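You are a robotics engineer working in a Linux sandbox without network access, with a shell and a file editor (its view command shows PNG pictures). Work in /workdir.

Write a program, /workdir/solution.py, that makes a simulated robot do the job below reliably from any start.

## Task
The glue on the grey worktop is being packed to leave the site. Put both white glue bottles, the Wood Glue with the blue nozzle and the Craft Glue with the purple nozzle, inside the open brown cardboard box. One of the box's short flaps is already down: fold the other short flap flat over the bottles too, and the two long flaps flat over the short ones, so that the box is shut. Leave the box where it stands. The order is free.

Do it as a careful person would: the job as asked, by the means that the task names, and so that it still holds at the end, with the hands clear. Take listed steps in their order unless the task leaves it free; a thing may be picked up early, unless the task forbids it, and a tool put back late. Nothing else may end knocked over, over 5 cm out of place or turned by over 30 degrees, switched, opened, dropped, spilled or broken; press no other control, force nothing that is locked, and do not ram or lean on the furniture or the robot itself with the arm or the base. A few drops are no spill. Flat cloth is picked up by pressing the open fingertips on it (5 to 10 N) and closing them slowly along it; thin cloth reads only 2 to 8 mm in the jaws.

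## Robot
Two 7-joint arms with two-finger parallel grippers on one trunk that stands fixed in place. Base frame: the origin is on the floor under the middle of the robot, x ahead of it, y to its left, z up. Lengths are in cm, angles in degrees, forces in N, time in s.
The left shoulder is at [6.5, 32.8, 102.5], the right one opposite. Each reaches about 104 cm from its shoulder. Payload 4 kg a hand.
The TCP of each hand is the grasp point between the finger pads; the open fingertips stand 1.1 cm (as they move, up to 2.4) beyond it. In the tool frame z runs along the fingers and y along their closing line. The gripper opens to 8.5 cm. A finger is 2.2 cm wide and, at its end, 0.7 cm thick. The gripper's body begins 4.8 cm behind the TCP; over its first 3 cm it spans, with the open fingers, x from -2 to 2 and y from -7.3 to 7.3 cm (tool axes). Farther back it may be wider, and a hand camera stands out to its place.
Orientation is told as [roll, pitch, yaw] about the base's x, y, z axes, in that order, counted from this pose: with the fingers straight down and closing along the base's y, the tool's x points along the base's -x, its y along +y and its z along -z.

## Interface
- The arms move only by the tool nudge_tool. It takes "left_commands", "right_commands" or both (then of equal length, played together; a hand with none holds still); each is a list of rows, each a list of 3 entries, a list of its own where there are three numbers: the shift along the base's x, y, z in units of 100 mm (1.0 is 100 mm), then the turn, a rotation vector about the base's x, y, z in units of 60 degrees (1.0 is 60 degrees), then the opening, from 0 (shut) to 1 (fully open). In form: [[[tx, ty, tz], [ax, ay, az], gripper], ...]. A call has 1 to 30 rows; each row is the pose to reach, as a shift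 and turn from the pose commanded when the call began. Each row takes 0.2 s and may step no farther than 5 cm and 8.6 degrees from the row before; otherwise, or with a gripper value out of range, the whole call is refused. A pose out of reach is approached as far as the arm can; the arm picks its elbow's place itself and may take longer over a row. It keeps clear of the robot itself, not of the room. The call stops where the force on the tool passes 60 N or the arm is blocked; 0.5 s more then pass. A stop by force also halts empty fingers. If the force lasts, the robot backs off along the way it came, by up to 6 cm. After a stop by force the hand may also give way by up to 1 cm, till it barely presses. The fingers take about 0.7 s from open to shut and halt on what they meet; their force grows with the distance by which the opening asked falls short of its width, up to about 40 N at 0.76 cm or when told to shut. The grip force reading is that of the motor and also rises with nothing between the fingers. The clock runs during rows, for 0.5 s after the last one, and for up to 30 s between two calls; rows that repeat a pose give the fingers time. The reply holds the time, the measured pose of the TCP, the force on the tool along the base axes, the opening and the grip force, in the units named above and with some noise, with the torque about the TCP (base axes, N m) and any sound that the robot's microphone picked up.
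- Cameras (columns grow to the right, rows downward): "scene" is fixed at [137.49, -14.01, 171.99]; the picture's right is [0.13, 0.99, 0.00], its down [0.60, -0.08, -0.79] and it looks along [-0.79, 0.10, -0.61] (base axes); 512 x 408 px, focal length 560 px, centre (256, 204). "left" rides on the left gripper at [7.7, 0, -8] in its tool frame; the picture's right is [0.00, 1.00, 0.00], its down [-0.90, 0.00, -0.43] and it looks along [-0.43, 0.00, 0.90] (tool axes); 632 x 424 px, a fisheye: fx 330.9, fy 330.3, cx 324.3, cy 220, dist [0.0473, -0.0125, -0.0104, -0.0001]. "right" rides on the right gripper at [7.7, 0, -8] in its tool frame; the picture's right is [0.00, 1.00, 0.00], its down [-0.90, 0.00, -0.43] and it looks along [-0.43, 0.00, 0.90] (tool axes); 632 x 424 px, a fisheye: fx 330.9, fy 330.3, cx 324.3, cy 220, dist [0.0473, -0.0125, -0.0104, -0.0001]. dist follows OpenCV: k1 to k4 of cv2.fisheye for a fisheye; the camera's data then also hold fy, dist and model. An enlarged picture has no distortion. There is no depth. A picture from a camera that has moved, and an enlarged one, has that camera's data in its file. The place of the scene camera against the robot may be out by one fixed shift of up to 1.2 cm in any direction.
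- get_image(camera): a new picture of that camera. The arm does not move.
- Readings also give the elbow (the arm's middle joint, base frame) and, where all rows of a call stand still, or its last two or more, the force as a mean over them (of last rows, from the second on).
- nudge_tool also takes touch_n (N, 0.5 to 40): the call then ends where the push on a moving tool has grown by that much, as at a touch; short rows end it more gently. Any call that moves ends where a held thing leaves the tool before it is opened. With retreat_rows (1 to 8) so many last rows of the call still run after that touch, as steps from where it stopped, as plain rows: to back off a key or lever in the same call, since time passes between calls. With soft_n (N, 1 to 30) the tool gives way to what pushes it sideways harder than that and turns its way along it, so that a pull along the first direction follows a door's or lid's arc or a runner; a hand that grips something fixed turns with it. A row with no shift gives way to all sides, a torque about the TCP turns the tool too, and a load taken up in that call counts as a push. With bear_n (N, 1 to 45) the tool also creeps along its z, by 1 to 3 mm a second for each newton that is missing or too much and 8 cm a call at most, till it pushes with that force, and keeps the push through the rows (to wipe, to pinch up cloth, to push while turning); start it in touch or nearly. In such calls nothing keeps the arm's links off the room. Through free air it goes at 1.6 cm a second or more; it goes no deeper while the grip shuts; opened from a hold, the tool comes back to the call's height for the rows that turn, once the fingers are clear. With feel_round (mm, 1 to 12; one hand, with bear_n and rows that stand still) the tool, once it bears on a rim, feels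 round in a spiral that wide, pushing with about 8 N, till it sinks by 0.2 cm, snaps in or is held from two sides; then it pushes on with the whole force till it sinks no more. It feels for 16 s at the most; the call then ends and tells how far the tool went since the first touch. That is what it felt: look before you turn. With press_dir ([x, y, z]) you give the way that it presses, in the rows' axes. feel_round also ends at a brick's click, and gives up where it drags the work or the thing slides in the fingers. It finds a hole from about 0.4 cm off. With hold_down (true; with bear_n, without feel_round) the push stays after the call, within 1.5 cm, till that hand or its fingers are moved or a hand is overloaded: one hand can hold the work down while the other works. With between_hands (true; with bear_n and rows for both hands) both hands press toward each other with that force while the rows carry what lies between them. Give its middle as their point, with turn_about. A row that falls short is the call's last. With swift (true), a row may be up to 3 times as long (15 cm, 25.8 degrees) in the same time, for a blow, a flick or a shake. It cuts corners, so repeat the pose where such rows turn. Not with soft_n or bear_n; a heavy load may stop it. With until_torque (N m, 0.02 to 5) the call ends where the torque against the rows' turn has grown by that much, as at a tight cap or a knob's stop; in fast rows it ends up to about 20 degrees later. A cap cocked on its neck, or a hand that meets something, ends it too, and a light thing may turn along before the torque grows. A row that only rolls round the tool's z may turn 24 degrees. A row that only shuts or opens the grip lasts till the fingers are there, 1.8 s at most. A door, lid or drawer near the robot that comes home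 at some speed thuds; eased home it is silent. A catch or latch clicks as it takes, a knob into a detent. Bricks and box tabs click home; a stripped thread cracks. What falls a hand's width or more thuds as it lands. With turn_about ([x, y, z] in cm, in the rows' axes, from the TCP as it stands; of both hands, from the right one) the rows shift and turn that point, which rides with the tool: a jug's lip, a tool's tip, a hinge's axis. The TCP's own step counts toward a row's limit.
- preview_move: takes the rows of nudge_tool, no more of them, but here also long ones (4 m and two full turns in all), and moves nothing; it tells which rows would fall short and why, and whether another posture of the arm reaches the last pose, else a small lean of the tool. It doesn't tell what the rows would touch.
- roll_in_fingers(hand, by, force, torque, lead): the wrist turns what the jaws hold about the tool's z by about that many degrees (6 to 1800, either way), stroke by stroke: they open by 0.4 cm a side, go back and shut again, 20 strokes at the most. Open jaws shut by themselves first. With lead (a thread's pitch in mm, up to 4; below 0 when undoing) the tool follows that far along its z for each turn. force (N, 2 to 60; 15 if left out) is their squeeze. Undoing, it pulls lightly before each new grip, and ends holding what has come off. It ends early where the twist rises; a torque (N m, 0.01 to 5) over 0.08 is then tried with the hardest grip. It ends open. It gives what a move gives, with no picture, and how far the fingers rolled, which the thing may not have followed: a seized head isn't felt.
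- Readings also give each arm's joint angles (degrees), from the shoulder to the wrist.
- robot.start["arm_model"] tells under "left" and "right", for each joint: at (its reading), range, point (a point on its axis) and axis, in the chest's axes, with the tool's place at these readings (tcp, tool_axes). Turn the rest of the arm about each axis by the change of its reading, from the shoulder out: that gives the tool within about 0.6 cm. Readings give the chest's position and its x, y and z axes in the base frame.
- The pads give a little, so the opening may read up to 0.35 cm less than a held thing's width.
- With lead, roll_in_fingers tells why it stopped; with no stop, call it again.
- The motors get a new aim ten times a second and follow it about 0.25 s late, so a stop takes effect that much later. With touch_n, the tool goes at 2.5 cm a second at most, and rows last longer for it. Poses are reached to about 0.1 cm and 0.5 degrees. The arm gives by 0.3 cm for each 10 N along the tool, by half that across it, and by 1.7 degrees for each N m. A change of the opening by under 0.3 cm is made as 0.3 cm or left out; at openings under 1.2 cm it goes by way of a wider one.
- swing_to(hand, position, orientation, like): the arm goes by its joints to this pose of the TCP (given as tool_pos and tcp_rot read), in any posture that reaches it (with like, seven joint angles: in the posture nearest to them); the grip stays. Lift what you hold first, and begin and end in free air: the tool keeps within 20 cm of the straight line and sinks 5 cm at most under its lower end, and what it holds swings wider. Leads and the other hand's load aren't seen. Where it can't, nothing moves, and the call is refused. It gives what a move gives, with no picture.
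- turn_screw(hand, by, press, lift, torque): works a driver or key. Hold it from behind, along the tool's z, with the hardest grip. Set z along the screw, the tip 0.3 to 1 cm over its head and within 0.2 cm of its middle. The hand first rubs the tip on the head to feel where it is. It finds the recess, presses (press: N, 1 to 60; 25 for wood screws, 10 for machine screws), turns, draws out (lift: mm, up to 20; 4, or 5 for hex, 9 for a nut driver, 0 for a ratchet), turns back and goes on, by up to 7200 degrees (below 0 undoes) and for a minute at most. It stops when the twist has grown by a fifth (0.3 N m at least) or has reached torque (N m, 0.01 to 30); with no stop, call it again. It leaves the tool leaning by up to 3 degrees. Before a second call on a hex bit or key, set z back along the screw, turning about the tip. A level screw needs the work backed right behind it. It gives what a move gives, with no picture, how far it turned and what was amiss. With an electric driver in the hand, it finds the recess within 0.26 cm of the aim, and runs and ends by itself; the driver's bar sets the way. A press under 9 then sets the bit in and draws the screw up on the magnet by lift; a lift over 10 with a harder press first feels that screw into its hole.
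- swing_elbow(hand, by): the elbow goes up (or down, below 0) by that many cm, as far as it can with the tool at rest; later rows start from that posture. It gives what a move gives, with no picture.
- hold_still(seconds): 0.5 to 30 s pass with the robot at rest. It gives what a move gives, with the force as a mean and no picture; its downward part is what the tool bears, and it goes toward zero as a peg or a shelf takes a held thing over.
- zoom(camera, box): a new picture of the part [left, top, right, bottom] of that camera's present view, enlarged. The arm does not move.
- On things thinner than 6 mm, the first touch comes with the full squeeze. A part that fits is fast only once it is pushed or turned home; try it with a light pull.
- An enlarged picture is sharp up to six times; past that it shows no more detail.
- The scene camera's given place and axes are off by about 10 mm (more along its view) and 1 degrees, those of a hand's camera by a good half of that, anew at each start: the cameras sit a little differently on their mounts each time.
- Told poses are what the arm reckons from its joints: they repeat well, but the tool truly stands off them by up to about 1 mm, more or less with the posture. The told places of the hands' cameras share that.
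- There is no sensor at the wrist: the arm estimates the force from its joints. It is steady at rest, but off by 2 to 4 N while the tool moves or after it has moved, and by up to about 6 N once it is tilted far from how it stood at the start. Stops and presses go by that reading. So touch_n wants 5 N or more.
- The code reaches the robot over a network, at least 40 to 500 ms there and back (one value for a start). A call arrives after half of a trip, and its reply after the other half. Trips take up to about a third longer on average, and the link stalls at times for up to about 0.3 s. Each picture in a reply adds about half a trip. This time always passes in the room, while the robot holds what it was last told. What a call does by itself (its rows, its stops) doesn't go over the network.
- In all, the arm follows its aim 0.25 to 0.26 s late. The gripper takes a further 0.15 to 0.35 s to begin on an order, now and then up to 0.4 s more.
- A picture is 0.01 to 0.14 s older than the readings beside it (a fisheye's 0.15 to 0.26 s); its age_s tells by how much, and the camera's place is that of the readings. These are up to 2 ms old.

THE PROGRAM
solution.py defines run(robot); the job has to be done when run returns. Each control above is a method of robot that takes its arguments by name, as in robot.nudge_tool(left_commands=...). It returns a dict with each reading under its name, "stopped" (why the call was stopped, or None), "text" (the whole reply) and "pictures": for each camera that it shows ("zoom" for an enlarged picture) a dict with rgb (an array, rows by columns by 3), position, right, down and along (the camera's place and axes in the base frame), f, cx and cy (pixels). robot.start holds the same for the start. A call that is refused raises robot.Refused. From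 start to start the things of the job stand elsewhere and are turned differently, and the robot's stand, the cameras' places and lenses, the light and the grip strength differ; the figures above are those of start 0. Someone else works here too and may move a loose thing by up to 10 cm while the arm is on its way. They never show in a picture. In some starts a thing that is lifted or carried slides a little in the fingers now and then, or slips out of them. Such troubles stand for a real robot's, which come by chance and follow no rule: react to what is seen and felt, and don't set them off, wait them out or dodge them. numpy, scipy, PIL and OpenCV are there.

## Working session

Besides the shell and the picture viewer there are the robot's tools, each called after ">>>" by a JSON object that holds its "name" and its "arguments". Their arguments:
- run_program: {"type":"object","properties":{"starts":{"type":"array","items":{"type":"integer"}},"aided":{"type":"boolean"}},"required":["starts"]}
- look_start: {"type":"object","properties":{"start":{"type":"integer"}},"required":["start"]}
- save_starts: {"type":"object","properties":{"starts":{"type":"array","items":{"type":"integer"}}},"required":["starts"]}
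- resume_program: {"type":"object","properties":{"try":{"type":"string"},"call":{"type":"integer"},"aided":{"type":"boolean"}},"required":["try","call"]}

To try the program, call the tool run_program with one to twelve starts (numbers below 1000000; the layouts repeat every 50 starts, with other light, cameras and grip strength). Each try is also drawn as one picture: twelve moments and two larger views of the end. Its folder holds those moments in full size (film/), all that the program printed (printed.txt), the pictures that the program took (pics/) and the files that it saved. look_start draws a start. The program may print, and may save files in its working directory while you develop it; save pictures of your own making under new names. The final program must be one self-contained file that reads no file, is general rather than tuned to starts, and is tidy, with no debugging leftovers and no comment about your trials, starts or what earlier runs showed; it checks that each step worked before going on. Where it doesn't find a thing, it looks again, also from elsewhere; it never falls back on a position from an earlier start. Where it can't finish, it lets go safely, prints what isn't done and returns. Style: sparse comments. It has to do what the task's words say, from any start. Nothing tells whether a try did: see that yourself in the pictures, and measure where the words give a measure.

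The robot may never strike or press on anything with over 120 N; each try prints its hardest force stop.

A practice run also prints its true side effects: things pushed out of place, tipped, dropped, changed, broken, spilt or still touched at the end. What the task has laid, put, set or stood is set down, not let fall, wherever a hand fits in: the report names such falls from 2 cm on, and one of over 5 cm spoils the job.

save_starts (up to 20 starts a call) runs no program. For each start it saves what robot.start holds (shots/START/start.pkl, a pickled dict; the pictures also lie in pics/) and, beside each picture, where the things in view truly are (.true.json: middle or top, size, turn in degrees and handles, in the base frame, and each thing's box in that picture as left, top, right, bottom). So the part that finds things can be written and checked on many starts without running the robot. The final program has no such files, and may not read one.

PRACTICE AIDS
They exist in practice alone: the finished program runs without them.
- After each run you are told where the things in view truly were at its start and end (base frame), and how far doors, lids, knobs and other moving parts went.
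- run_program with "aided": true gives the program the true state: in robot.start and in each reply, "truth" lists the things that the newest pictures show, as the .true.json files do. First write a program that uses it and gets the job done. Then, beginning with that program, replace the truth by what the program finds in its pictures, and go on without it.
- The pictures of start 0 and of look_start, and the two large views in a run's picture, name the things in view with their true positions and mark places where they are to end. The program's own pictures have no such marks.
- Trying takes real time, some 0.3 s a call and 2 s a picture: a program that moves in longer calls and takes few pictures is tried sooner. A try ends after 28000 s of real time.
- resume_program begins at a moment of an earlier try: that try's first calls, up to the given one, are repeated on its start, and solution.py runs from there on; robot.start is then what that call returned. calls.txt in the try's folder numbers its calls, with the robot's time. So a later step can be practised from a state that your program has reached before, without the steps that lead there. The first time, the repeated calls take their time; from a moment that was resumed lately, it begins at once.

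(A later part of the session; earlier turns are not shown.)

```bash
cd /workdir/dev; cat p3_view.py p3_caps.py
```

```text
# ---------------------------------------------------------------- pictures

MOUNT_SPREAD = np.array([0.4, 0.4, 0.8, 0.4, 0.4, 0.4])


def sample(image, pixels):
    flat = np.float32(pixels).reshape(-1, 2)
    parts = [cv2.remap(image, flat[None, i:i + 30000], None, cv2.INTER_LINEAR, borderMode=cv2.BORDER_REPLICATE)[0]
             for i in range(0, len(flat), 30000)]
    return np.concatenate(parts or [np.zeros((0, *image.shape[2:]))]).reshape(*pixels.shape[:-1], *image.shape[2:])


def hue_and_saturation(lab):
    return heading_of(lab[..., 1:]), np.hypot(lab[..., 1], lab[..., 2]) / (lab[..., 0] + 16)


def brownness(lab):
    hue, saturation = hue_and_saturation(lab)
    return ramp(np.abs(hue - 76), 26, 15) * ramp(saturation, 0.06, 0.14) * ramp(saturation, 0.68, 0.56)


class View:
    """A picture with its camera. A mount is the shift and turn by which a camera is off."""

    def __init__(self, picture, camera, mounts, robot_spheres):
        self.camera, self.mounts, self.robot_spheres = camera, mounts, robot_spheres
        self.rgb = np.ascontiguousarray(picture["rgb"], np.uint8)
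        self.origin = np.array(picture["position"], float)
        self.axes = np.column_stack([picture[k] for k in ("right", "down", "along")]).astype(float)
        self.focal = np.array([picture["f"], picture.get("fy", picture["f"])], float)
        self.centre = np.array([picture["cx"], picture["cy"]], float)
        self.size = np.array(self.rgb.shape[1::-1])
        self.dist = picture.get("dist")
        self.lab = cv2.cvtColor(cv2.GaussianBlur(np.float32(self.rgb) / 255, (0, 0), 0.7), cv2.COLOR_RGB2Lab)
        light = self.lab[..., :1] + 16
        tint = (self.lab[..., 1:] / light)[::4, ::4].reshape(-1, 2)
        greys = tint[(np.linalg.norm(tint, axis=1) < 0.14) & (light[::4, ::4].ravel() > 45)]
        if len(greys) > 800:
            self.lab[..., 1:] -= light * np.median(greys, axis=0)

    def frame(self, mount=None):
        mount = self.mounts[self.camera] if mount is None else mount
        turn = Rotation.from_rotvec(mount[3:], degrees=True).as_matrix()
        return self.origin + self.axes @ mount[:3], self.axes @ turn

    @property
    def eye(self):
        return self.frame()[0]

    def bend(self, angle):
        return angle * np.polyval([*self.dist[::-1], 1.0], angle * angle)

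    def project(self, points, mount=None):
        eye, axes = self.frame(mount)
        p = (points - eye) @ axes
        if self.dist is None:
            return p[..., :2] / np.maximum(p[..., 2:], 1e-3) * self.focal + self.centre
        radius = np.maximum(np.linalg.norm(p[..., :2], axis=-1, keepdims=True), 1e-9)
        angle = np.minimum(np.arctan2(radius, p[..., 2:]), 1.45)
        return p[..., :2] / radius * self.bend(angle) * self.focal + self.centre

    def rays(self, pixels):
        p = (pixels - self.centre) / self.focal
        if self.dist is not None:
            radius = np.maximum(np.linalg.norm(p, axis=-1, keepdims=True), 1e-9)
            angles = np.linspace(0, 1.45, 400)
            p = p / radius * np.tan(np.interp(radius, self.bend(angles), angles))
        return unit(np.concatenate([p, np.ones_like(p[..., :1])], -1)) @ self.frame()[1].T

    def within(self, pixels, border=2):
        return ((pixels > border) & (pixels < self.size - 1 - border)).all(-1)

    def behind(self, points, spheres):
        middles, radii = spheres[:, :3] - self.eye, spheres[:, 3]
        sight = points - self.eye
        nearest = unit(sight) @ middles.T
        along = np.clip(nearest, 0, np.linalg.norm(sight, axis=-1)[..., None])
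        return (dot(middles, middles) - 2 * along * nearest + along ** 2 < radii ** 2).any(-1)

    def shows(self, points, box, slack=0.8):
        sight = points - self.eye
        return (self.within(self.project(points)) & ~self.behind(points, self.robot_spheres)
                & (box.first_hit(self.eye, unit(sight)) > np.linalg.norm(sight, axis=-1) - slack))


# ---------------------------------------------------------------- finding the box

class Outline:
    """Points on the edges that the box should show in a view, and where the picture has them."""

    def __init__(self, view, box, spacing=1.2, parts=range(5)):
        eye, rows = view.eye, []
        middles, frames, halves = box.slabs()
        for part in parts:
            half, seen_from = halves[part], (eye - middles[part]) @ frames[part]
            for i, j, k in ((0, 1, 2), (1, 2, 0), (2, 0, 1)):
                for sj, sk in ((1, 1), (1, -1), (-1, 1), (-1, -1)):
                    if half[i] > 1 and (sj * seen_from[j] > half[j]) != (sk * seen_from[k] > half[k]):
                        row = np.zeros((int(2 * half[i] / spacing), 5))
                        row[:, i] = np.linspace(0.8 - half[i], half[i] - 0.8, len(row))
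                        row[:, [j, k, 3, 4]] = sj * half[j], sk * half[k], part, i
                        rows.append(row)
        rows = np.vstack(rows)
        self.view, self.local, self.part = view, rows[:, :3], rows[:, 3].astype(int)
        points = self.points(box)
        tangents = frames[self.part, :, rows[:, 4].astype(int)]
        outward = unit(np.cross(tangents, points - eye))
        outward *= np.sign(dot(outward, points - middles[self.part]))[:, None]
        self.pixels = view.project(points)
        along = unit(view.project(points + 0.2 * tangents) - self.pixels)
        self.normals = along[:, ::-1] * [1, -1]
        self.normals *= np.sign(dot(self.normals, view.project(points + 0.2 * outward) - self.pixels))[:, None]
        distance = np.linalg.norm(points - eye, axis=1)
        behind = box.first_hit(eye, unit(points + 0.9 * outward - eye)) - distance
        keep = view.shows(points, box) & (behind > 2.5) & view.within(self.pixels, 6)
        self.trust = np.where(behind > 200, 1.0, 0.5)
        for name in ("local", "part", "pixels", "normals", "trust"):
            setattr(self, name, getattr(self, name)[keep])

    def points(self, box):
        middles, frames, _ = box.slabs()
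        return middles[self.part] + np.einsum("nij,nj->ni", frames[self.part], self.local)

    def match(self, reach):
        """The offset of the likeliest edge along each normal, and how clear that edge is."""
        steps = np.arange(-reach - 4, reach + 5)
        line = self.pixels[:, None] + steps[:, None] * self.normals[:, None]
        side = 1.2 * self.normals[:, None, ::-1] * [1, -1]
        lab = sum(sample(self.view.lab, line + k * side) for k in (-1, 0, 1)) / 3
        change = (lab[:, 2:-4] - lab[:, 4:-2]) * [0.6, 1, 1]
        contrast = np.linalg.norm(change, axis=-1)
        brown = brownness(lab)
        inner, outer = brown[:, :-6], brown[:, 6:]
        clear = contrast / (contrast + 4) * (0.15 + 0.85 * inner) * (1 - 0.4 * outer * (self.trust[:, None] > 0.9))
        peak = (contrast[:, 1:-1] >= contrast[:, :-2]) & (contrast[:, 1:-1] >= contrast[:, 2:])
        best = np.argmax(peak * clear[:, 1:-1] * np.exp(-0.5 * (steps[4:-4] / (1.2 * reach)) ** 2), 1)
        rows = np.arange(len(best))
        a, b, c = (contrast[rows, best + k] for k in range(3))
        self.offsets = best - reach + np.clip(0.5 * (c - a) / np.maximum(2 * b - a - c, 1e-6), -0.5, 0.5)
        self.clarity = peak[rows, best] * ramp(clear[rows, best + 1], 0.1, 0.5)
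        return self

    def found(self):
        return self.clarity * ramp(np.abs(self.offsets), 2.2, 1.2)

    def misses(self, box, mount):
        return dot(self.view.project(self.points(box), mount) - self.pixels, self.normals) - self.offsets


def fit_box(views, box, spread, reaches, cameras=()):
    """Fits the box, and the mounts of these cameras, to the edges in the views."""
    mounts = views[0].mounts
    values = np.concatenate([box.values()] + [mounts[c] for c in cameras])
    prior = np.r_[box.values(), np.zeros(6 * len(cameras))]
    spread = np.concatenate([spread] + [MOUNT_SPREAD * (2.2 if c == "scene" else 1) for c in cameras])

    def misses(v, outlines):
        tried = dict(mounts, **dict(zip(cameras, v[7:].reshape(-1, 6))))
        return np.concatenate([o.misses(Box(*v[:3], v[3:7]), tried[o.view.camera]) for o in outlines])

    for reach in reaches:
        outlines = [Outline(view, box).match(reach) for view in views]
        trust = np.concatenate([o.trust * o.clarity for o in outlines])
        miss = misses(values, outlines)
        jac = np.column_stack([misses(values + 0.01 * e, outlines) - miss for e in np.eye(len(values))]) / 0.01
        step = np.zeros(len(values))
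        for width in np.geomspace(reach, max(0.8, reach / 6), 8):
            weight = trust / (1 + ((miss + jac @ step) / width) ** 2) ** 2 / (2 + width ** 2)
            step = -np.linalg.solve((jac.T * weight) @ jac + np.diag(spread ** -2.0),
                                    jac.T @ (weight * miss) + (values - prior) / spread ** 2)
        values = values + step
        values[3:7] = np.clip(values[3:7], FLAT, FULLY_OPEN)
        box = Box(*values[:3], values[3:7])
        mounts.update(zip(cameras, values[7:].reshape(-1, 6)))
    return box


def agreement(views, box):
    """How many of the box's expected edge points the views show, and how many there are."""
    outlines = [Outline(view, box).match(3) for view in views]
    return sum(o.found() @ o.trust for o in outlines), sum(o.trust.sum() for o in outlines)


def likely_boxes(view, like, places, yaws, count):
    """The places and turns at which a box with these flap angles best fits the brown in a view."""
    lab = cv2.GaussianBlur(view.lab, (0, 0), 1.5)
    brown = np.float32(brownness(view.lab))
    places = places[sample(cv2.GaussianBlur(brown, (0, 0), 12), view.project(places + 20 * UP)) > 0.15]
    brown = cv2.GaussianBlur(brown, (0, 0), 1.5)
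    middles, frames, halves = Box(0, 0, 0, like.angles).slabs()
    run = np.linspace(-0.8, 0.8, 6)
    rim = np.array([(s, 1, 0, 1) for s in run] + [(e, s, e, 0) for e in (1, -1) for s in run[::2] + 0.2])
    pairs = np.concatenate([middles[f] + (rim[:, :2] * halves[f, :2] + d * rim[:, 2:])[None] @ frames[f, :, :2].T
                            for f in range(4) for d in (-1.6, 1.6)]).reshape(4, 2, -1, 3)
    scores = []
    for yaw in yaws:
        pixels = view.project((pairs @ Box(0, 0, yaw).axes.T)[None] + (places * [1, 1, 0])[:, None, None, None])
        b, colour = sample(brown, pixels), sample(lab, pixels)
        step = np.linalg.norm((colour[:, :, 0] - colour[:, :, 1]) * [0.6, 1, 1], axis=-1)
        scores.append((b[:, :, 0] * (0.7 + ramp(step, 2, 14) - 0.3 * b[:, :, 1]) * view.within(pixels[:, :, 0])).mean((1, 2)))
    scores, boxes = np.array(scores), []
    while len(boxes) < count and scores.size and scores.max() > 0:
        turn, place = np.unravel_index(np.argmax(scores), scores.shape)
        boxes.append(Box(*places[place, :2], yaws[turn], like.angles))
        scores[np.ix_(np.abs(wrap(yaws - yaws[turn])) < 18, np.linalg.norm(places - places[place], axis=1) < 6)] = 0
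    return boxes


def search_box(views, like, centre, radius, yaws, cameras=()):
    """The best-fitting box within that radius, and the share of its edges that is seen."""
    grid = np.arange(-radius, radius + 1, 2.0)
    places = np.stack(np.broadcast_arrays(centre[0] + grid[:, None], centre[1] + grid, WORKTOP), -1).reshape(-1, 3)
    mounts = views[0].mounts
    before, best = dict(mounts), (0.0, None, dict(mounts))
    for box in [box for view in views[:2] for box in likely_boxes(view, like, places, yaws, 8 // len(views[:2]))]:
        box = fit_box(views, box, np.array([4, 4, 8, 1, 1, 1, 0.1]), (14, 9, 6, 4), cameras)
        found, expected = agreement(views, box)
        best = max(best, (found / (expected + 20), box, dict(mounts)), key=lambda item: item[0])
        mounts.update(before)
    mounts.update(best[2])
    return best[:2]


# ---------------------------------------------------------------- finding the bottles

BOTTLES = {"Wood Glue": -82.0, "Craft Glue": -52.0}  # hue of the cap
# height and radius of the rims that make up the outline of cap and nozzle
CAP_RIMS = np.array([[13.3, CAP_RADIUS], [14.75, CAP_RADIUS], [17.5, 0.3]])
COMPASS = level(np.arange(0, 360, 20.0))[:, :2]


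class Blob:
    """A patch of a cap's colour, by how far it reaches in each direction of the compass."""

    def __init__(self, view, pixels, box):
        self.view, self.pixel = view, pixels.mean(0)
        self.ray = view.rays(self.pixel)
        pixel_angle = np.sqrt(np.linalg.norm(np.cross(*(view.rays(self.pixel + np.eye(2)) - self.ray))))
        self.distance = np.sqrt(7.5 / len(pixels)) / pixel_angle
        self.guess = view.eye + self.distance * self.ray
        self.tolerance = 0.45 + 0.045 / (self.distance * pixel_angle)
        farthest = pixels[np.argmax(pixels @ COMPASS.T, 0)]
        self.extent = dot(farthest, COMPASS) + 0.5
        # the cap may go on where it fades into shadow or passes behind something
        beyond = farthest + 3 * COMPASS
        light = view.lab[..., 0]
        fading = sample(light, beyond) < min(0.6 * np.median(sample(light, pixels)), 16)
        hidden = box.first_hit(view.eye, view.rays(beyond)) < 0.85 * self.distance - 2
        self.sure = view.within(beyond) & ~fading & ~hidden

    def misses(self, rims):
        miss = (self.view.project(rims) @ COMPASS.T).max(1) - self.extent
        return np.where(self.sure | (miss < 0), miss, 0.4 * np.log1p(np.abs(miss) / self.tolerance) * self.tolerance)


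def cap_blobs(view, name, box):
    hue, saturation = hue_and_saturation(view.lab)
    chroma = view.lab[..., 1:] @ level(BOTTLES[name])[:2]
    mask = np.uint8((np.abs(hue - BOTTLES[name]) < 14) & (saturation > 0.33) & (chroma > 6))
    labels, _ = ndimage.label(cv2.morphologyEx(mask, cv2.MORPH_CLOSE, np.ones((3, 3))))
    blobs = []
    for k, window in enumerate(ndimage.find_objects(labels), 1):
        window = tuple(slice(max(s.start - 3, 0), s.stop + 3) for s in window)
        core, strength = labels[window] == k, chroma[window]
        if core.sum() >= 15:
            patch = ndimage.binary_dilation(core, iterations=2) & (strength > 0.45 * ndimage.maximum_filter(strength, 5))
            patch = ndimage.binary_opening(patch & (strength > 0.25 * np.median(strength[core])), np.ones((2, 2)))
            if patch.sum() >= 15:
                blobs.append(Blob(view, np.argwhere(patch)[:, ::-1] + [window[1].start, window[0].start], box))
    return sorted(blobs, key=lambda blob: blob.distance)


def rim_points(caps, axes):
    a = unit(np.cross(axes, [0.53, 0.61, 0.59]))
    ring = COMPASS[:, :1] * a[:, None] + COMPASS[:, 1:] * np.cross(axes, a)[:, None]
    return np.concatenate([(caps + (h - CAP_HEIGHT) * axes)[:, None] + r * ring for h, r in CAP_RIMS], 1)


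def soften(residual, width):
    return residual / (1 + (residual / width) ** 2) ** 0.3


def fit_cap(blobs, seeds, expect):
    """The bottle whose cap best explains the blobs, and the misfit in each view."""
    def judge(v):
        score, axes = Score(len(v)), unit(v[:, 3:])
        score.cost(10 * (np.linalg.norm(v[:, 3:], axis=1) - 1))
        score.cost(expect(v[:, :3], axes))
        rims = rim_points(v[:, :3], axes)
        for blob in blobs:
            score.cost(0.6 * soften(blob.misses(rims) / blob.tolerance, 1.5))
        return score

    v = optimise(judge, seeds, np.array([0.6, 0.6, 0.6, 0.2, 0.2, 0.2]), min(5, len(seeds)), 16)[0]
    rims = rim_points(v[None, :3], unit(v[None, 3:]))
    misfits = [np.hypot(np.sqrt(np.mean(blob.misses(rims) ** 2)) / blob.tolerance, 2 * (1 - blob.sure.mean()))
               for blob in blobs]
    return Bottle(v[:3], v[3:]), misfits


def at_rest(box):
    """Leans a fit toward a bottle that stands or lies on the worktop or in the box."""
    def expect(caps, axes):
        above = caps[:, 2] - WORKTOP - BOX_FLOOR * box.holds(caps)
        standing = np.c_[(above - CAP_HEIGHT) / 0.2, (axes - UP) / 0.02]
        lying = np.c_[(above - 2.4) / 0.6, axes * [0, 0, 16]]
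        off = np.where((dot(standing, standing) < 20 * dot(lying, lying))[:, None], standing, lying)
        return off / np.sqrt(1 + dot(off, off) / 12)[:, None]
    return expect


def crossing(a, b):
    """Where the sight lines to two blobs meet, if they can be of the same cap."""
    depths = np.linalg.lstsq(np.c_[a.ray, -b.ray], b.view.eye - a.view.eye, rcond=None)[0]
    if np.linalg.norm(b.view.eye - a.view.eye) < 0.06 * a.distance or abs(a.ray @ b.ray) > 0.999:
        depths = np.array([a.distance, (a.guess - b.view.eye) @ b.ray])
    ends = [blob.view.eye + depth * blob.ray for blob, depth in zip((a, b), depths)]
    sizes = depths / [a.distance, b.distance]
    return np.mean(ends, 0) if np.linalg.norm(ends[0] - ends[1]) < 1.5 and 0.55 < min(sizes) <= max(sizes) < 1.3 else None


def sightings(name, views, box):
    """The bottles that these views may show, as (score, bottle), the likeliest first."""
    def plausible(blob):
        nearer = blob.view.eye + 0.6 * blob.distance * blob.ray
        return np.linalg.norm(nearer[:2]) < 125 and WORKTOP - 3 < nearer[2] and blob.guess[2] < WORKTOP + 45

    blobs = [list(filter(plausible, cap_blobs(view, name, box)))[:6] for view in views]
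    axes = np.vstack([UP, level(np.arange(0.0, 360, 30))])
    used, found = set(), []
    for blob in sorted((blob for some in blobs for blob in some), key=lambda blob: blob.distance)[:24]:
        if blob in used:
            continue
        group, places = [blob], [blob.guess]
        for some in blobs:
            matches = [(other, crossing(blob, other)) for other in some if other.view is not blob.view]
            matches = [match for match in matches if match[1] is not None]
            if matches:
                other, place = min(matches, key=lambda match: np.linalg.norm(match[1] - blob.guess))
                group.append(other)
                places.append(place)
        middle = np.median(places[len(places) > 1:], axis=0)
        bottle, misfits = fit_cap(group, np.c_[middle - 0.4 * axes, axes], at_rest(box))
        fitting = [(other, misfit) for other, misfit in zip(group, misfits) if misfit < 2.0]
        used.update(other for other, _ in fitting)
        points = np.array([bottle.cap, bottle.at(16.0)])
        wanting = [view for view in views if view.shows(points, box).all() and all(b.view is not view for b in group)]
        uneasy = np.linalg.norm(at_rest(box)(bottle.cap[None], bottle.axis[None])) > 2.5
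        score = sum((1 - 0.3 * misfit) * np.clip(45 / other.distance, 0.4, 2.0) for other, misfit in fitting)
        score -= 0.4 * len(wanting) + 0.5 * uneasy + 0.15 * (not bottle.standing())
        if score > 0 and WORKTOP < bottle.cap[2] < WORKTOP + 42 and np.linalg.norm(bottle.cap[:2]) < 130:
            if bottle.standing() and not uneasy:
                bottle.axis = UP
            found.append((score, bottle))
    return sorted(found, key=lambda item: -item[0])


def held_bottle(name, view, box, expected, closing):
    """Where the picture shows a bottle that may have slid or turned between the pads, or None."""
    pixel = view.project(expected.cap)
    blobs = [blob for blob in cap_blobs(view, name, box) if np.linalg.norm(blob.pixel - pixel) < 110 and blob.distance < 24]
    if not blobs:
        return None

    def expect(caps, axes):
        moved, turned = caps - expected.cap, axes - expected.axis
        return np.c_[moved / 1.2, turned / 0.06, moved @ closing / 0.4, turned @ closing / 0.03]

    seeds = np.array([np.r_[expected.cap - slide * expected.axis, expected.axis] for slide in (0, 1.5)])
    bottle, misfits = fit_cap(blobs[:1], seeds, expect)
    return bottle if misfits[0] < 2.0 else None


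# ---------------------------------------------------------------- what else is on the worktop

def stereo_points(a, b, box, bottles):
    """Points on what two views from side by side both show, but for the box and the bottles."""
    right = unit(b.eye - a.eye)
    down = unit(np.cross(a.axes[:, 2], right))
    columns, rows = np.meshgrid(np.arange(-400.0, 330) / 260, np.arange(-200.0, 170) / 260)
    rays = columns[..., None] * right + rows[..., None] * down + np.cross(right, down)
    pixels = [view.project(view.eye + rays) for view in (a, b)]
    images = [sample(cv2.GaussianBlur(view.rgb, (0, 0), 0.8), p) for view, p in zip((a, b), pixels)]
    matcher = cv2.StereoSGBM_create(0, 80, 7, 1200, 9000, 1, 31, 12, 250, 1, cv2.STEREO_SGBM_MODE_HH4)
    disparity = matcher.compute(*images) / 16
    rays, disparity, pixels = rays[::2], disparity[::2], pixels[0][::2]
    coarse = unit(rays[::2, ::4])
    spheres = np.vstack([a.robot_spheres] + [bottle.spheres() for bottle in bottles])
    known = ndimage.binary_dilation((box.first_hit(a.eye, coarse) < 200) | a.behind(a.eye + 90 * coarse, spheres), iterations=2)
    known = known.repeat(2, 0).repeat(4, 1)[:rays.shape[0], :rays.shape[1]]
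    valid = (disparity > 8) & a.within(pixels, 6) & ~known
    rays, disparity, span = rays[valid], disparity[valid], 260 * np.linalg.norm(b.eye - a.eye)
    # the worktop's known height takes out the small turn between the two views
    excess = disparity - span * rays[:, 2] / (WORKTOP - a.eye[2])
    level_with, offset = np.abs(excess) < 2.5, 0.0
    terms = np.c_[np.ones(len(rays)), rays @ right, rays @ down]
    if level_with.sum() > 3000:
        offset = np.median(excess[level_with])
        for width in (1.0, 0.6, 0.4):
            level_with = np.abs(excess - offset) < width
            offset = terms @ np.linalg.lstsq(terms[level_with], excess[level_with], rcond=None)[0]
    points = a.eye + rays * (span / (disparity - offset))[:, None]
    points = points[(points[:, 2] > WORKTOP - 1.5) & (points[:, 2] < WORKTOP + 34)]
    return points[b.within(b.project(points), 6) & ~b.behind(points, b.robot_spheres)]


class Worktop:
    """A map of the bare worktop and of the other things on it."""
    CELL, CELLS, LAYERS = 2.0, 140, 24

    def __init__(self):
        self.heights = np.zeros((self.CELLS, self.CELLS))
        self.bare = np.zeros((self.CELLS, self.CELLS), bool)
        self.gaps = self.inland = None

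    def cell(self, coordinate):
        return coordinate / self.CELL + self.CELLS / 2

    def add(self, points, world):
        """Takes in seen points, but for those on the things that the world already holds."""
        points = points[(np.linalg.norm(points[:, :2], axis=1) < 135) & (world.distance(points.T) > 2.2)]
        cells = tuple(np.rint(self.cell(points[:, :2])).astype(int).T)
        counts = np.zeros((self.CELLS, self.CELLS, self.LAYERS))
        np.add.at(counts, cells + (np.rint(np.maximum(points[:, 2] - WORKTOP - 0.3, 0) / self.CELL).astype(int),), 1)
        solid = (counts >= 5) & (ndimage.uniform_filter(counts * (np.arange(self.LAYERS) > 0), 3) * 27 >= 30)
        groups, _ = ndimage.label(ndimage.binary_dilation(solid & (np.arange(self.LAYERS) > 0)), np.ones((3, 3, 3)))
        solid &= np.isin(groups, groups[..., :4]) | (np.bincount(groups.ravel()) > 90)[groups]
        heights = (solid * np.arange(self.LAYERS)).max(2) * self.CELL
        seen = (heights > 0) | (counts[..., 0] >= 4)
        self.heights[seen], self.bare[seen] = heights[seen], heights[seen] == 0
        filled = (np.arange(self.LAYERS) * self.CELL <= self.heights[..., None]) & (self.heights[..., None] > 0)
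        self.gaps = np.float32(ndimage.distance_transform_edt(~filled) - 0.3) * self.CELL if filled.any() else None
        top = np.argwhere(ndimage.binary_opening(self.bare, np.ones((2, 2))))
        corners = self.cell(world.box.place(*(BOX_HALF * [[1, 1], [1, -1], [-1, 1], [-1, -1]]).T, 0.0)[:, :2])
        hull = cv2.convexHull(np.int32(np.vstack([top, corners]))[:, ::-1].copy())
        inside = cv2.fillConvexPoly(np.zeros(self.bare.shape, np.uint8), hull, 1)
        self.inland = self.CELL * (ndimage.distance_transform_edt(inside) - ndimage.distance_transform_edt(1 - inside))

    def distance(self, points):
        """From the other things, for points laid out as [..., xyz, n]."""
        x, y, z = (points[..., i, :] for i in range(3))
        gap, low = np.full(x.shape, 20, np.float32), z < WORKTOP + self.heights.max() + 9
        if self.gaps is not None:
            gap[low] = ndimage.map_coordinates(self.gaps, [self.cell(x[low]), self.cell(y[low]), (z[low] - WORKTOP) / self.CELL],
                                               order=1, mode="nearest")
        return gap

    def from_edge(self, points):
        return ndimage.map_coordinates(self.inland, np.moveaxis(self.cell(points[..., :2]), -1, 0), order=1, mode="nearest")

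    def free(self, points):
        """Whether a bottle could stand there."""
        roomy = ndimage.uniform_filter(np.float32(self.bare), 5)
        cells = self.cell(points[:, :2]).T
        return (ndimage.map_coordinates(roomy, cells, order=1) > 0.6) & (self.from_edge(points) > 7)
```

```bash
cd /workdir/dev; cat p4_job.py; cat p3_truth.py run_truth.py common.py
```

```text
# ---------------------------------------------------------------- moving

class Hands:
    """The robot's controls, with the arms' state kept up to date."""

    def __init__(self, robot):
        self.robot = robot
        self.arms = [Arm(robot.start, hand) for hand in HANDS]
        self.asked = dict.fromkeys(HANDS, 1.0)
        self.aim = {}
        self.read(robot.start)

    def read(self, reply):
        self.reply = reply
        for arm in self.arms:
            position, axes = np.array(reply[arm.hand + "_tool_pos"], float), arm.told_axes(reply)
            arm.q = np.radians(reply[arm.hand + "_joint angles"])
            arm.pose = pose_of(position, axes, arm.pose)
            arm.width = float(np.clip(reply[arm.hand + "_gripper_width"], 0, FULL_OPENING))
            if arm.hand not in self.aim or not self.near(arm, self.aim[arm.hand], 0.4, 1.5):
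                self.aim[arm.hand] = arm.pose.copy()
        return reply

    @staticmethod
    def near(arm, pose, cm, degrees):
        return leg_lengths(np.array([arm.pose, pose]), cm, degrees)[0] < 1

    def force(self, arm):
        return np.array(self.reply[arm.hand + "_contact_force"], float)

    def play(self, arm, keys, cm=3.0, degrees=6.0, **options):
        """Moves through the key poses; gives why the arm stopped, or None."""
        keys = np.atleast_2d(keys)
        first = pose_of(self.aim[arm.hand][:3], axes_of(self.aim[arm.hand]), keys[0])
        poses = finely(np.vstack([first, keys]), cm, degrees)
        for part in np.array_split(poses, -(-len(poses) // 30)):
            aim = self.aim[arm.hand]
            turns = Rotation.from_matrix(axes_of(part) @ axes_of(aim).T).as_rotvec(degrees=True) / 60
            rows = [[((pose - aim)[:3] / 10).tolist(), turn.tolist(), self.asked[arm.hand]]
                    for pose, turn in zip(part, turns)]
            reply = self.robot.nudge_tool(**{arm.hand + "_commands": rows}, **options)
            arm.pose, self.aim[arm.hand] = part[-1], part[-1]
            self.read(reply)
            if reply["stopped"]:
                self.aim[arm.hand] = arm.pose.copy()
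                return reply["stopped"]
            if not self.near(arm, part[-1], 1.2, 5.0):
                return "the arm fell short"
        return None

    def must_play(self, arm, keys, **options):
        stop = self.play(arm, keys, **options)
        if stop:
            raise Trouble(f"{arm.hand} arm: {stop}")

    def grip(self, arm, width):
        opening = width / FULL_OPENING
        if abs(opening - self.asked[arm.hand]) > 0.01:
            self.asked[arm.hand] = opening
            rows = [[[0, 0, 0], [0, 0, 0], opening]] * 2
            self.read(self.robot.nudge_tool(**{arm.hand + "_commands": rows}))

    def swing(self, arm, q):
        """Goes by the joints, in steps short enough to stay on the straight way."""
        first = arm.q
        steps = max(1, int(np.ceil(np.degrees(np.abs(q - first).max()) / 70)))
        for k in range(1, steps + 1):
            like = first + (q - first) * k / steps
            tcp, axes = (v[0] for v in arm.forward(like[None])[:2])
            told = Rotation.from_matrix(axes @ FINGERS_DOWN).as_euler("xyz", degrees=True)
            try:
                reply = self.robot.swing_to(hand=arm.hand, position=tcp.tolist(), orientation=told.tolist(),
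                                            like=np.degrees(like).tolist())
            except self.robot.Refused as refusal:
                raise Trouble(f"{arm.hand} arm: {refusal}")
            arm.pose = pose_of(tcp, axes)
            self.aim[arm.hand] = arm.pose
            self.read(reply)
            if reply["stopped"]:
                raise Trouble(f"{arm.hand} arm: {reply['stopped']}")


# ---------------------------------------------------------------- the job

class Job:
    def __init__(self, robot):
        self.hands = Hands(robot)
        self.arms = self.hands.arms
        self.eyes = Eyes(robot, self.hands)
        self.rng = np.random.default_rng(1)
        self.bottles = dict.fromkeys(BOTTLES)
        self.packed = set()

    @property
    def box(self):
        return self.eyes.box

    def world(self, arm, without=None):
        capsules = [(np.array([0, 0, 60.0]), np.array([0, 0, 220.0]), 6.0)]
        for other in self.arms:
            if other is not arm:
                capsules += other.capsules()
        for name, bottle in self.bottles.items():
            if bottle is not None and name != without:
                capsules += bottle.capsules()
        return World(self.box, capsules, self.eyes.clutter)

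    def ready_pose(self, arm):
        heading = arm.side * max(arm.side * heading_of(self.box.origin - arm.shoulder) + 35, 12)
        return np.r_[(arm.shoulder + 42 * level(heading))[:2], WORKTOP + 49, heading, 58, 0]

    def go(self, arm, goal):
        for attempt in range(2):
            keys = plan_transit(arm, self.world(arm), goal, self.rng)
            if keys is not None:
                return self.hands.must_play(arm, keys[1:])
            if attempt == 0:
                self.rest(arm)
        raise Trouble(f"{arm.hand} arm: no clear way")

    def rest(self, arm):
        """Back to the ready pose, with the elbow up."""
        goal = self.ready_pose(arm)
        if not self.hands.near(arm, goal, 4.0, 10.0):
            keys = plan_transit(arm, self.world(arm), goal, self.rng)
            if keys is None:
                raise Trouble(f"{arm.hand} arm: no clear way back")
            self.hands.must_play(arm, keys[1:])
        roomy = arm.roomy_posture(goal)
        if np.degrees(np.abs(roomy - arm.q).max()) > 20:
            self.hands.swing(arm, roomy)

    def unfold(self):
        for arm in self.arms:
            self.hands.play(arm, shifted(arm.pose, 11 * UP))
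        for arm in self.arms:
            postures, _ = plan_unfolding(arm, self.world(arm), self.ready_pose(arm), self.rng)
            for q in postures:
                self.hands.swing(arm, q)

    def look(self, arm, target, distance, **wish):
        """A picture of the target by this arm's camera, or None where it gets no view."""
        pose, _ = plan_view(arm, self.world(arm), target, self.rng, distance, **wish)
        if pose is None:
            return None
        self.go(arm, pose)
        return self.eyes.take(arm)

    def measure_box(self):
        views = []
        for arm in self.arms:
            for distance, pitch, aside, roll in ((56, 42, -25, 0), (50, 28, 0, 35), (52, 45, 15, -35)):
                views.append(self.look(arm, self.box.place(0.0, 0.0, 20.0), distance, pitch=pitch,
                                       aside=arm.side * aside, roll=arm.side * roll))
            self.rest(arm)
        self.eyes.calibrate([view for view in views if view] + [self.eyes.take()])

    def check_box(self, arm=None):
        """Looks at the box again; tells whether it is where it was."""
        before = self.box
        self.eyes.update_box([self.eyes.take()] + ([self.eyes.take(arm)] if arm else []))
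        change = np.abs(self.box.values() - before.values())
        return change[:2].max() < 0.7 and change[2] < 2 and change[3:].max() < 5

    # ------------------------------------------------------------ bottles

    def nearer_arm(self, point):
        return min(self.arms, key=lambda arm: np.linalg.norm(point - arm.shoulder))

    def survey(self, name):
        """Two pictures side by side, for the bottle's place and what stands around it."""
        target = self.bottles[name].cap
        plans = [(plan_view(arm, self.world(arm), target, self.rng, 38, pitch=32), arm) for arm in self.arms]
        (pose, _), arm = min(plans, key=lambda plan: plan[0][1])
        self.go(arm, pose)
        views = [self.eyes.take(arm)]
        self.hands.must_play(arm, shifted(pose, -5.0 * arm.side * axes_of(pose)[:, 1]))
        views.append(self.eyes.take(arm))
        self.eyes.map_clutter(views)
        self.bottles[name] = self.eyes.find_bottle(name, views, self.bottles[name])
        self.rest(arm)

    def carries(self, name, bottle, extra=(), **options):
        arms = [arm for arm in self.arms if np.linalg.norm(bottle.cap - arm.shoulder) < 104]
        flips = (False,) if bottle.standing() else (False, True)
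        return [Carry(arm, self.world(arm, name).plus(extra), bottle, flip=flip, **options)
                for arm in arms for flip in flips]

    def plan_staging(self, name):
        """A short move on the worktop, to where the bottle can be taken from above."""
        bottle, box = self.bottles[name], self.box
        grid = np.arange(-32.0, 33, 3)
        spots = (bottle.cap + np.stack(np.broadcast_arrays(grid[:, None], grid, 0.0), -1)).reshape(-1, 3)
        spots[:, 2] = WORKTOP + CAP_HEIGHT
        spots = spots[self.eyes.free_worktop(spots) & ~(np.abs(box.local(spots)[:, :2]) < BOX_HALF + 5).all(1)]
        spheres = hand_spheres(6.5)
        ease = np.full(len(spots), np.inf)
        for arm in self.arms:
            for aside, tilt in ((0, 30), (0, 42), (25, 38), (-25, 38), (45, 35), (-45, 35)):
                grasp = np.column_stack([spots, heading_of(spots - arm.shoulder) + aside, np.tile([tilt, 0], (len(spots), 1))])
                poses = np.stack([grasp, backed(grasp, 6), backed(grasp, 12), shifted(backed(grasp, 6), 12 * UP)], 1)
                score = Score(len(spots))
                keep_clear(score, self.world(arm, name), carried(poses, spheres), spheres[:, 3], (5.0, 1.0))
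                score.limit(np.linalg.norm(backed(grasp, WRIST_BACK)[:, :3] - arm.shoulder, axis=1) - 68, 4.0)
                ease = np.minimum(ease, score.total() + (aside / 40) ** 2)
        ease += (np.linalg.norm(spots - bottle.cap, axis=1) / 9) ** 2
        best = None
        for _ in range(min(8, len(spots))):
            spot = spots[np.argmin(ease)]
            ease[np.linalg.norm(spots - spot, axis=1) < 6.5] += 1e3
            move = best_of(self.carries(name, bottle, favoured=box.local(spot)[:2], into_box=False), self.rng, 450)
            if move.fault < 1:
                then = best_of(self.carries(name, move.delivered()), self.rng, 600)
                if best is None or move.cost + rank(then) < best[0]:
                    best = move.cost + rank(then), move
                if then.fault < 0.8:
                    break

    def plan_pair(self, names):
        """The first bottle's way into the box, chosen to leave room for the second."""
        options = []
        for first, second in (names, names[::-1]):
            arm = best_of(self.carries(first, self.bottles[first]), self.rng, 450).arm
            for favoured in ((-2, -8), (-2, 8), (13, -8), (13, 8)):
                plans = self.carries(first, self.bottles[first], favoured=np.array(favoured, float))
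                plan = best_of([p for p in plans if p.arm is arm], self.rng, 450)
                if plan.fault < 1:
                    there = plan.delivered().capsules()
                    then = best_of(self.carries(second, self.bottles[second], there), self.rng, 450)
                    plan.favoured = plan.values[2:4].copy()
                    plan.solve(self.rng, 0)
                    options.append((rank(plan) + rank(then), first, plan))
            if options and min(option[0] for option in options) < 9:
                break
        return min(options, key=lambda option: option[0])[1:] if options else None

    def plan_next(self, names):
        direct = {name: best_of(self.carries(name, self.bottles[name]), self.rng, 1200) for name in names}
        for name, plan in direct.items():
            if plan.fault > 0.9 or plan.cost > 12:
                staging = self.plan_staging(name)
                if staging:
                    return name, staging
        choice = self.plan_pair(names) if len(names) > 1 else None
        name, plan = choice or min(direct.items(), key=lambda item: rank(item[1]))
        if plan.fault >= 1:
            raise Trouble(f"no way found to bring the {name} into the box")
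        return name, plan

    def close_in(self, name, plan):
        """Brings the open hand round the bottle, looking on the way; False if the bottle has gone."""
        arm = plan.arm
        self.hands.grip(arm, plan.open_width)
        self.go(arm, backed(plan.path()[0], plan.STANDOFF))
        for distance in (4.5, 0.0, None):
            seen = self.eyes.find_bottle(name, [self.eyes.take(arm)], plan.bottle)
            self.bottles[name] = seen
            if seen is None or np.linalg.norm(seen.cap - plan.bottle.cap) > 2.0:
                return False
            off = np.linalg.norm(seen.cap - plan.bottle.cap)
            if distance is None and off < 0.3:
                break
            plan.bottle = seen
            self.hands.must_play(arm, backed(plan.path()[0], distance or 0.0), cm=1.5)
        return True

    def fetch(self, name, plan):
        arm, hands = plan.arm, self.hands
        if not self.close_in(name, plan):
            log("bottle moved")
            self.hands.must_play(arm, backed(plan.path()[0], plan.STANDOFF))
            return
        hands.grip(arm, 0.0)
        log("gripped", arm.width)
        keys = plan.path()
        for k in range(1, len(keys) - 1):
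            stop = hands.play(arm, keys[k], cm=1.5, degrees=3.0)
            log("carry", k, stop, arm.width, self.eyes.in_hand(arm, name))
            if stop or abs(arm.width - plan.hold_width) > 0.6:
                raise Trouble("lost the bottle")
        stop = hands.play(arm, shifted(keys[-1], -1.0 * UP), cm=0.25, touch_n=5)
        log("set down", arm.pose[2] - keys[-1, 2], hands.force(arm), stop)
        hands.grip(arm, plan.open_width)
        hands.must_play(arm, backed(keys[-1], 6.0), cm=1.5)
        self.bottles[name] = self.eyes.find_bottle(name, [self.eyes.take(arm)], plan.delivered())
        log("left at", self.bottles[name].cap, self.bottles[name].axis, "meant", plan.delivered().cap)
        if self.box.holds(self.bottles[name].cap):
            self.packed.add(name)

    def pack(self):
        for name in BOTTLES:
            self.bottles[name] = self.eyes.find_bottle(name, [], None)
        for name in BOTTLES:
            self.survey(name)
        for _ in range(8):
            names = [name for name in BOTTLES if name not in self.packed]
            if not names:
                return
            self.check_box()
            name, plan = self.plan_next(names)
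            log("plan", name, plan.arm.hand, plan.into_box, plan.cost, plan.fault, plan.values[:5], plan.values[9::5])
            self.fetch(name, plan)
            self.rest(plan.arm)

    # ------------------------------------------------------------ flaps

    def strokes(self, flap, last, fingers=(0,), box=None):
        plans = []
        for arm in self.arms:
            world = self.world(arm)
            plans += [Stroke(arm, World(box or world.box, world.capsules, world.clutter), flap, last, finger)
                      for finger in fingers]
        return best_of(plans, self.rng, 1200)

    def plan_fold(self, flap):
        """The next stroke toward getting this flap flat."""
        whole = self.strokes(flap, FLAT)
        angle = self.box.angles[flap]
        if whole.cost < 3.5 and whole.fault < 1 or angle < -50:
            return whole
        part = self.strokes(flap, min(-20.0, angle - 30), (0, 1, -1))
        best = min(whole, part, key=rank)
        if flap == 0 and rank(best) > 4.5:
            for other in (1, 2):
                if self.box.angles[other] < WIDE - 5:
                    easier = self.strokes(0, part.last, (0, 1, -1), self.box.with_angle(other, WIDE))
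                    if rank(easier) < 0.75 * rank(best):
                        opener = self.strokes(other, WIDE)
                        if opener.fault < 1:
                            return opener
        return best

    def push(self, stroke):
        arm, hands = stroke.arm, self.hands
        poses = stroke.path()
        hands.grip(arm, stroke.width)
        self.go(arm, poses[0])
        if not self.check_box(arm):
            return
        if stroke.last > FLAT:
            hands.must_play(arm, poses[1:], cm=1.2)
        else:
            hands.must_play(arm, poses[1:-3], cm=1.2)
            hands.must_play(arm, shifted(poses[-2], 0.5 * UP), cm=1.2)
            stop = hands.play(arm, shifted(poses[-2], -1.0 * UP), cm=0.12, touch_n=5)
            log("press", arm.pose[2] - poses[-2, 2], hands.force(arm), stop)
            hands.must_play(arm, shifted(arm.pose, 4 * UP))
        self.eyes.box = self.box.with_angle(stroke.flap, stroke.last)

    def shut(self):
        longs = sorted((1, 2), key=lambda f: np.linalg.norm(self.box.flap_frame(f, np.float64(0))[0][:2]))
        for flap in [0] + longs:
            for _ in range(6):
                if self.box.angles[flap] < FLAT + 2:
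                    break
                stroke = self.plan_fold(flap)
                log("stroke", stroke.flap, stroke.arm.hand, stroke.finger, stroke.first, stroke.last, stroke.cost, stroke.fault, stroke.values[:5])
                if stroke.fault >= 1:
                    raise Trouble(f"no way found to fold the {FLAP_NAMES[flap]}")
                self.push(stroke)
                self.look(stroke.arm, self.box.place(0.0, 0.0, 22.0), 50, pitch=42)
                self.check_box(stroke.arm)
                log("box", self.box.values())
                self.rest(stroke.arm)

    def work(self):
        self.unfold()
        self.measure_box()
        self.pack()
        self.shut()


WIDE = 58.0
import pickle,time
BOTTLES={'Wood Glue':0,'Craft Glue':1}
T0=time.time(); HANDSREF=[]
def log(*a):
    np.set_printoptions(precision=2,suppress=True,linewidth=200)
    print('[%.0f|%.0f]'%(HANDSREF[0].reply['time_s'] if HANDSREF else 0,time.time()-T0),*[round(float(x),2) if isinstance(x,(float,np.floating)) else x for x in a],flush=True)
class Eyes:
    def __init__(s,robot,hands):
        s.robot,s.hands=robot,hands; s.clutter=None; s.rec=[]; HANDSREF.append(hands); s.box=None; s.known=[]
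        s.truth=robot.start['truth']; s.update_box([]); s.tag='start'; s.collect()
    def collect(s):
        for t in s.truth:
            if t['name']=='glue bottle' and not any(np.linalg.norm(np.array(t['centre'])-k)<15 for k in s.known): s.known.append(np.array(t['centre']))
    def take(s,arm=None):
        cam=arm.hand if arm else 'scene'; r=s.robot.get_image(camera=cam); s.truth=r['truth']
        if len(s.known)<2: s.collect()
        import sys
        s.rec.append(dict(cam=cam,caller=sys._getframe(1).f_code.co_name+'/'+sys._getframe(2).f_code.co_name,truth=r['truth'],reply={k:v for k,v in s.hands.reply.items() if k not in('pictures','truth','text')},pic={k:v for k,v in r['pictures'][cam].items() if k!='rgb'}))
        pickle.dump(s.rec,open('rec.pkl','wb'))
        return s.rec[-1]
    def calibrate(s,v): s.update_box(v)
    def update_box(s,v):
        b=[t for t in s.truth if t['name']=='cardboard box']
        if not b: return
        b=b[0]; box=Box(*b['centre'][:2],b['yaw'],s.box.angles if s.box else (30,45,45,-90))
        if s.box: box.yaw=s.box.yaw+wrap(box.yaw-s.box.yaw)
        for t in s.truth:
            if 'flap' in t['name']:
                if 'right' in t['name']: box=Box(*b['centre'][:2],box.yaw+wrap(heading_of(np.array(t['pivot'])-b['centre'])-box.yaw),box.angles)
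        for t in s.truth:
            if 'flap' in t['name']:
                k=np.argmin(np.abs(wrap(heading_of(np.array(t['pivot'])-b['centre'])-box.yaw-FLAPS[:,0]))); box.angles[k]=t['now']
        s.box=box
    def map_clutter(s,v): pass
    def free_worktop(s,p):
        if abs(s.box.origin[1])>30:
            d=unit(s.box.origin*[1,1,0]); return (p-s.box.origin)@d>-14
        return (p[:,0]>57)&(p[:,1]>-55)&(p[:,1]<36)
    def tb(s,near,truth):
        b=[t for t in truth if t['name']=='glue bottle']
        return min(b,key=lambda t:np.linalg.norm(np.array(t['centre'])-near)) if b else None
    def find_bottle(s,name,views,near):
        if near is None:
            c=sorted(s.known,key=lambda k:-heading_of(k))[BOTTLES[name]]; return Bottle(c+[0,0,4.75])
        t=s.tb(near.cap,s.truth)
        if t is None or t['tilt']>10: log('bottle?',t)
        return Bottle(np.array(t['centre'])+[0,0,4.75])
    def in_hand(s,arm,name):
        s.take(arm); t=s.tb(arm.pose[:3],s.truth)
        return t and ((np.array(t['centre'])-arm.pose[:3])@axes_of(arm.pose),t['tilt'],round(arm.pose[4]))

def run(robot):
    job=Job(robot)
    try: job.work()
    except Trouble as e: log('TROUBLE',e); job.eyes.take(); [job.eyes.take(a) for a in job.arms]
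import json,pickle,sys,time,os
os.environ.setdefault('OPENBLAS_NUM_THREADS','1')
import numpy as np
np.set_printoptions(precision=1,suppress=True,linewidth=200)
def load(parts):
    g={}
    for p in parts: exec(compile(open(f'/workdir/dev/{p}.py').read(),p,'exec'),g)
    return g
def start(i): return pickle.load(open(f'/workdir/shots/{i}/start.pkl','rb'))
def truth(i):
    T={}
    for c in ['scene','left','right']:
        for t in json.load(open(f'/workdir/shots/{i}/pics/000_{c}.true.json'))['things']: T[(t['name'],tuple(t['centre']))]=t
    T=list(T.values()); box=[t for t in T if t['name']=='cardboard box'][0]
    bs=sorted([t for t in T if t['name']=='glue bottle'],key=lambda t:-np.arctan2(t['centre'][1],t['centre'][0]))
    return (box['centre'][0],box['centre'][1],box['yaw']),[(b['centre'][0],b['centre'][1],b['yaw']) for b in bs]
import glob,cv2
def records(run):
    rec=pickle.load(open(f'/workdir/runs/{run}/rec.pkl','rb'))
    files=[f for f in sorted(glob.glob(f'/workdir/runs/{run}/pics/*.png')) if not os.path.basename(f).startswith('000')]
    for r,f in zip(rec,files):
        assert r['cam'] in f
        r['file']=f; r['pic']=dict(r['pic'],rgb=cv2.imread(f)[:,:,::-1].copy())
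    return rec[:len(files)]
def blockers(g,arms,cam,origin):
    S=np.vstack([a.spheres() for a in arms]); return S[np.linalg.norm(S[:,:3]-origin,axis=1)>S[:,3]+1.5]
def set_arms(g,arms,reply):
    for a in arms:
        a.q=np.radians(reply[a.hand+'_joint angles']); a.pose=g['pose_of'](np.array(reply[a.hand+'_tool_pos']),a.told_axes(reply)); a.width=min(8.5,max(0,reply[a.hand+'_gripper_width']))
def draw(g,v,box,out=None,sc=1):
    im=cv2.resize(v.rgb,None,fx=sc,fy=sc,interpolation=cv2.INTER_CUBIC); o=g['Outline'](v,box).match(3)
    for p,f in zip(o.pixels,o.found()): cv2.circle(im,tuple(((p+.5)*sc-.5).round().astype(int).tolist()),1,(0,255,0) if f>.5 else (255,0,0),-1)
    if out: cv2.imwrite(out,im[:,:,::-1])
    return im
RUNS=['007_start0','007_start2']+['008_start%d'%i for i in(6,17,23,25,29,44)]
def true_box(g,T,like=None):
    b=[t for t in T if t['name']=='cardboard box']
    if not b: return None
    b=b[0]; yaw=b['yaw']; ang=np.full(4,np.nan); ys=[]
    for t in T:
        if 'flap' in t['name']:
            h=g['heading_of'](np.array(t['pivot'])-b['centre']); k=np.argmin(np.abs(g['wrap'](h-yaw-g['FLAPS'][:,0]))); ang[k]=t['now']; ys.append(g['wrap'](h-yaw-g['FLAPS'][k,0]))
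    return np.r_[b['centre'][:2],yaw+(np.mean(ys) if ys else 0),ang]
def run_views(g,run):
    i=int(run.split('start')[1]); s=start(i); arms=[g['Arm'](s,h) for h in g['HANDS']]; M={c:np.zeros(6) for c in('scene','left','right')}
    p=s['pictures']['scene']; first=g['View'](p,'scene',M,blockers(g,arms,'scene',p['position'])); R=records(run)
    for r in R:
        set_arms(g,arms,r['reply']); r['view']=g['View'](r['pic'],r['cam'],M,blockers(g,arms,r['cam'],r['pic']['position'])); r['poses']={a.hand:a.pose.copy() for a in arms}
    return first,R,M
def calibrated(g,run):
    first,R,M=run_views(g,run); MS=('scene','left','right')
    sc,box=g['search_box']([first],g['Box'](0,0,0),(55,0),70,np.arange(0,360,10.),['scene'])
    V=[r['view'] for r in R if 'measure_box' in r['caller']]
    box=g['fit_box'](V,box,np.array([4,4,4,1,1,1,.1]),(30,20,14,9,6,4,3,3),MS)
    return first,R,M,V,box
def table_frame(i): return {17:-45.,25:45.}.get(i,0.)
def fake_worktop(g,i,box):
    W=g['Worktop'](); R=g['Box'](0,0,table_frame(i)); G=np.stack(np.meshgrid(np.arange(50,118,.5),np.arange(-62,95,.5),[0.]),-1).reshape(-1,3); P=[]
    def blk(x0,x1,y0,y1,h): G[(G[:,0]>x0)&(G[:,0]<x1)&(G[:,1]>y0)&(G[:,1]<y1),2]=h
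    for k in ((86,92,-51,-45,19),(97,103,-12,18,5),(91,105,15,20,4),(103,111,-40,-26,3),(63,75,54,78,3.5),(98,112,45,54,24),(92,108,64,74,26)):
        blk(*k)
        P.append(np.stack(np.meshgrid(np.arange(k[0],k[1],.7),np.arange(k[2],k[3],.7),np.arange(1,k[4],.7)),-1).reshape(-1,3))
    P=R.place(*np.vstack([G]+P).T); P=P[~box.holds(P)]; W.add(P,g['World'](box)); return W
def ready_arms(g,i,box):
    s=start(i); arms=[g['Arm'](s,h) for h in g['HANDS']]
    for arm in arms:
        h=arm.side*max(arm.side*g['heading_of'](box.origin-arm.shoulder)+35,12); arm.pose=np.r_[(arm.shoulder+42*g['level'](h))[:2],139,h,58,0]; arm.q=arm.roomy_posture(arm.pose)
    return arms
```

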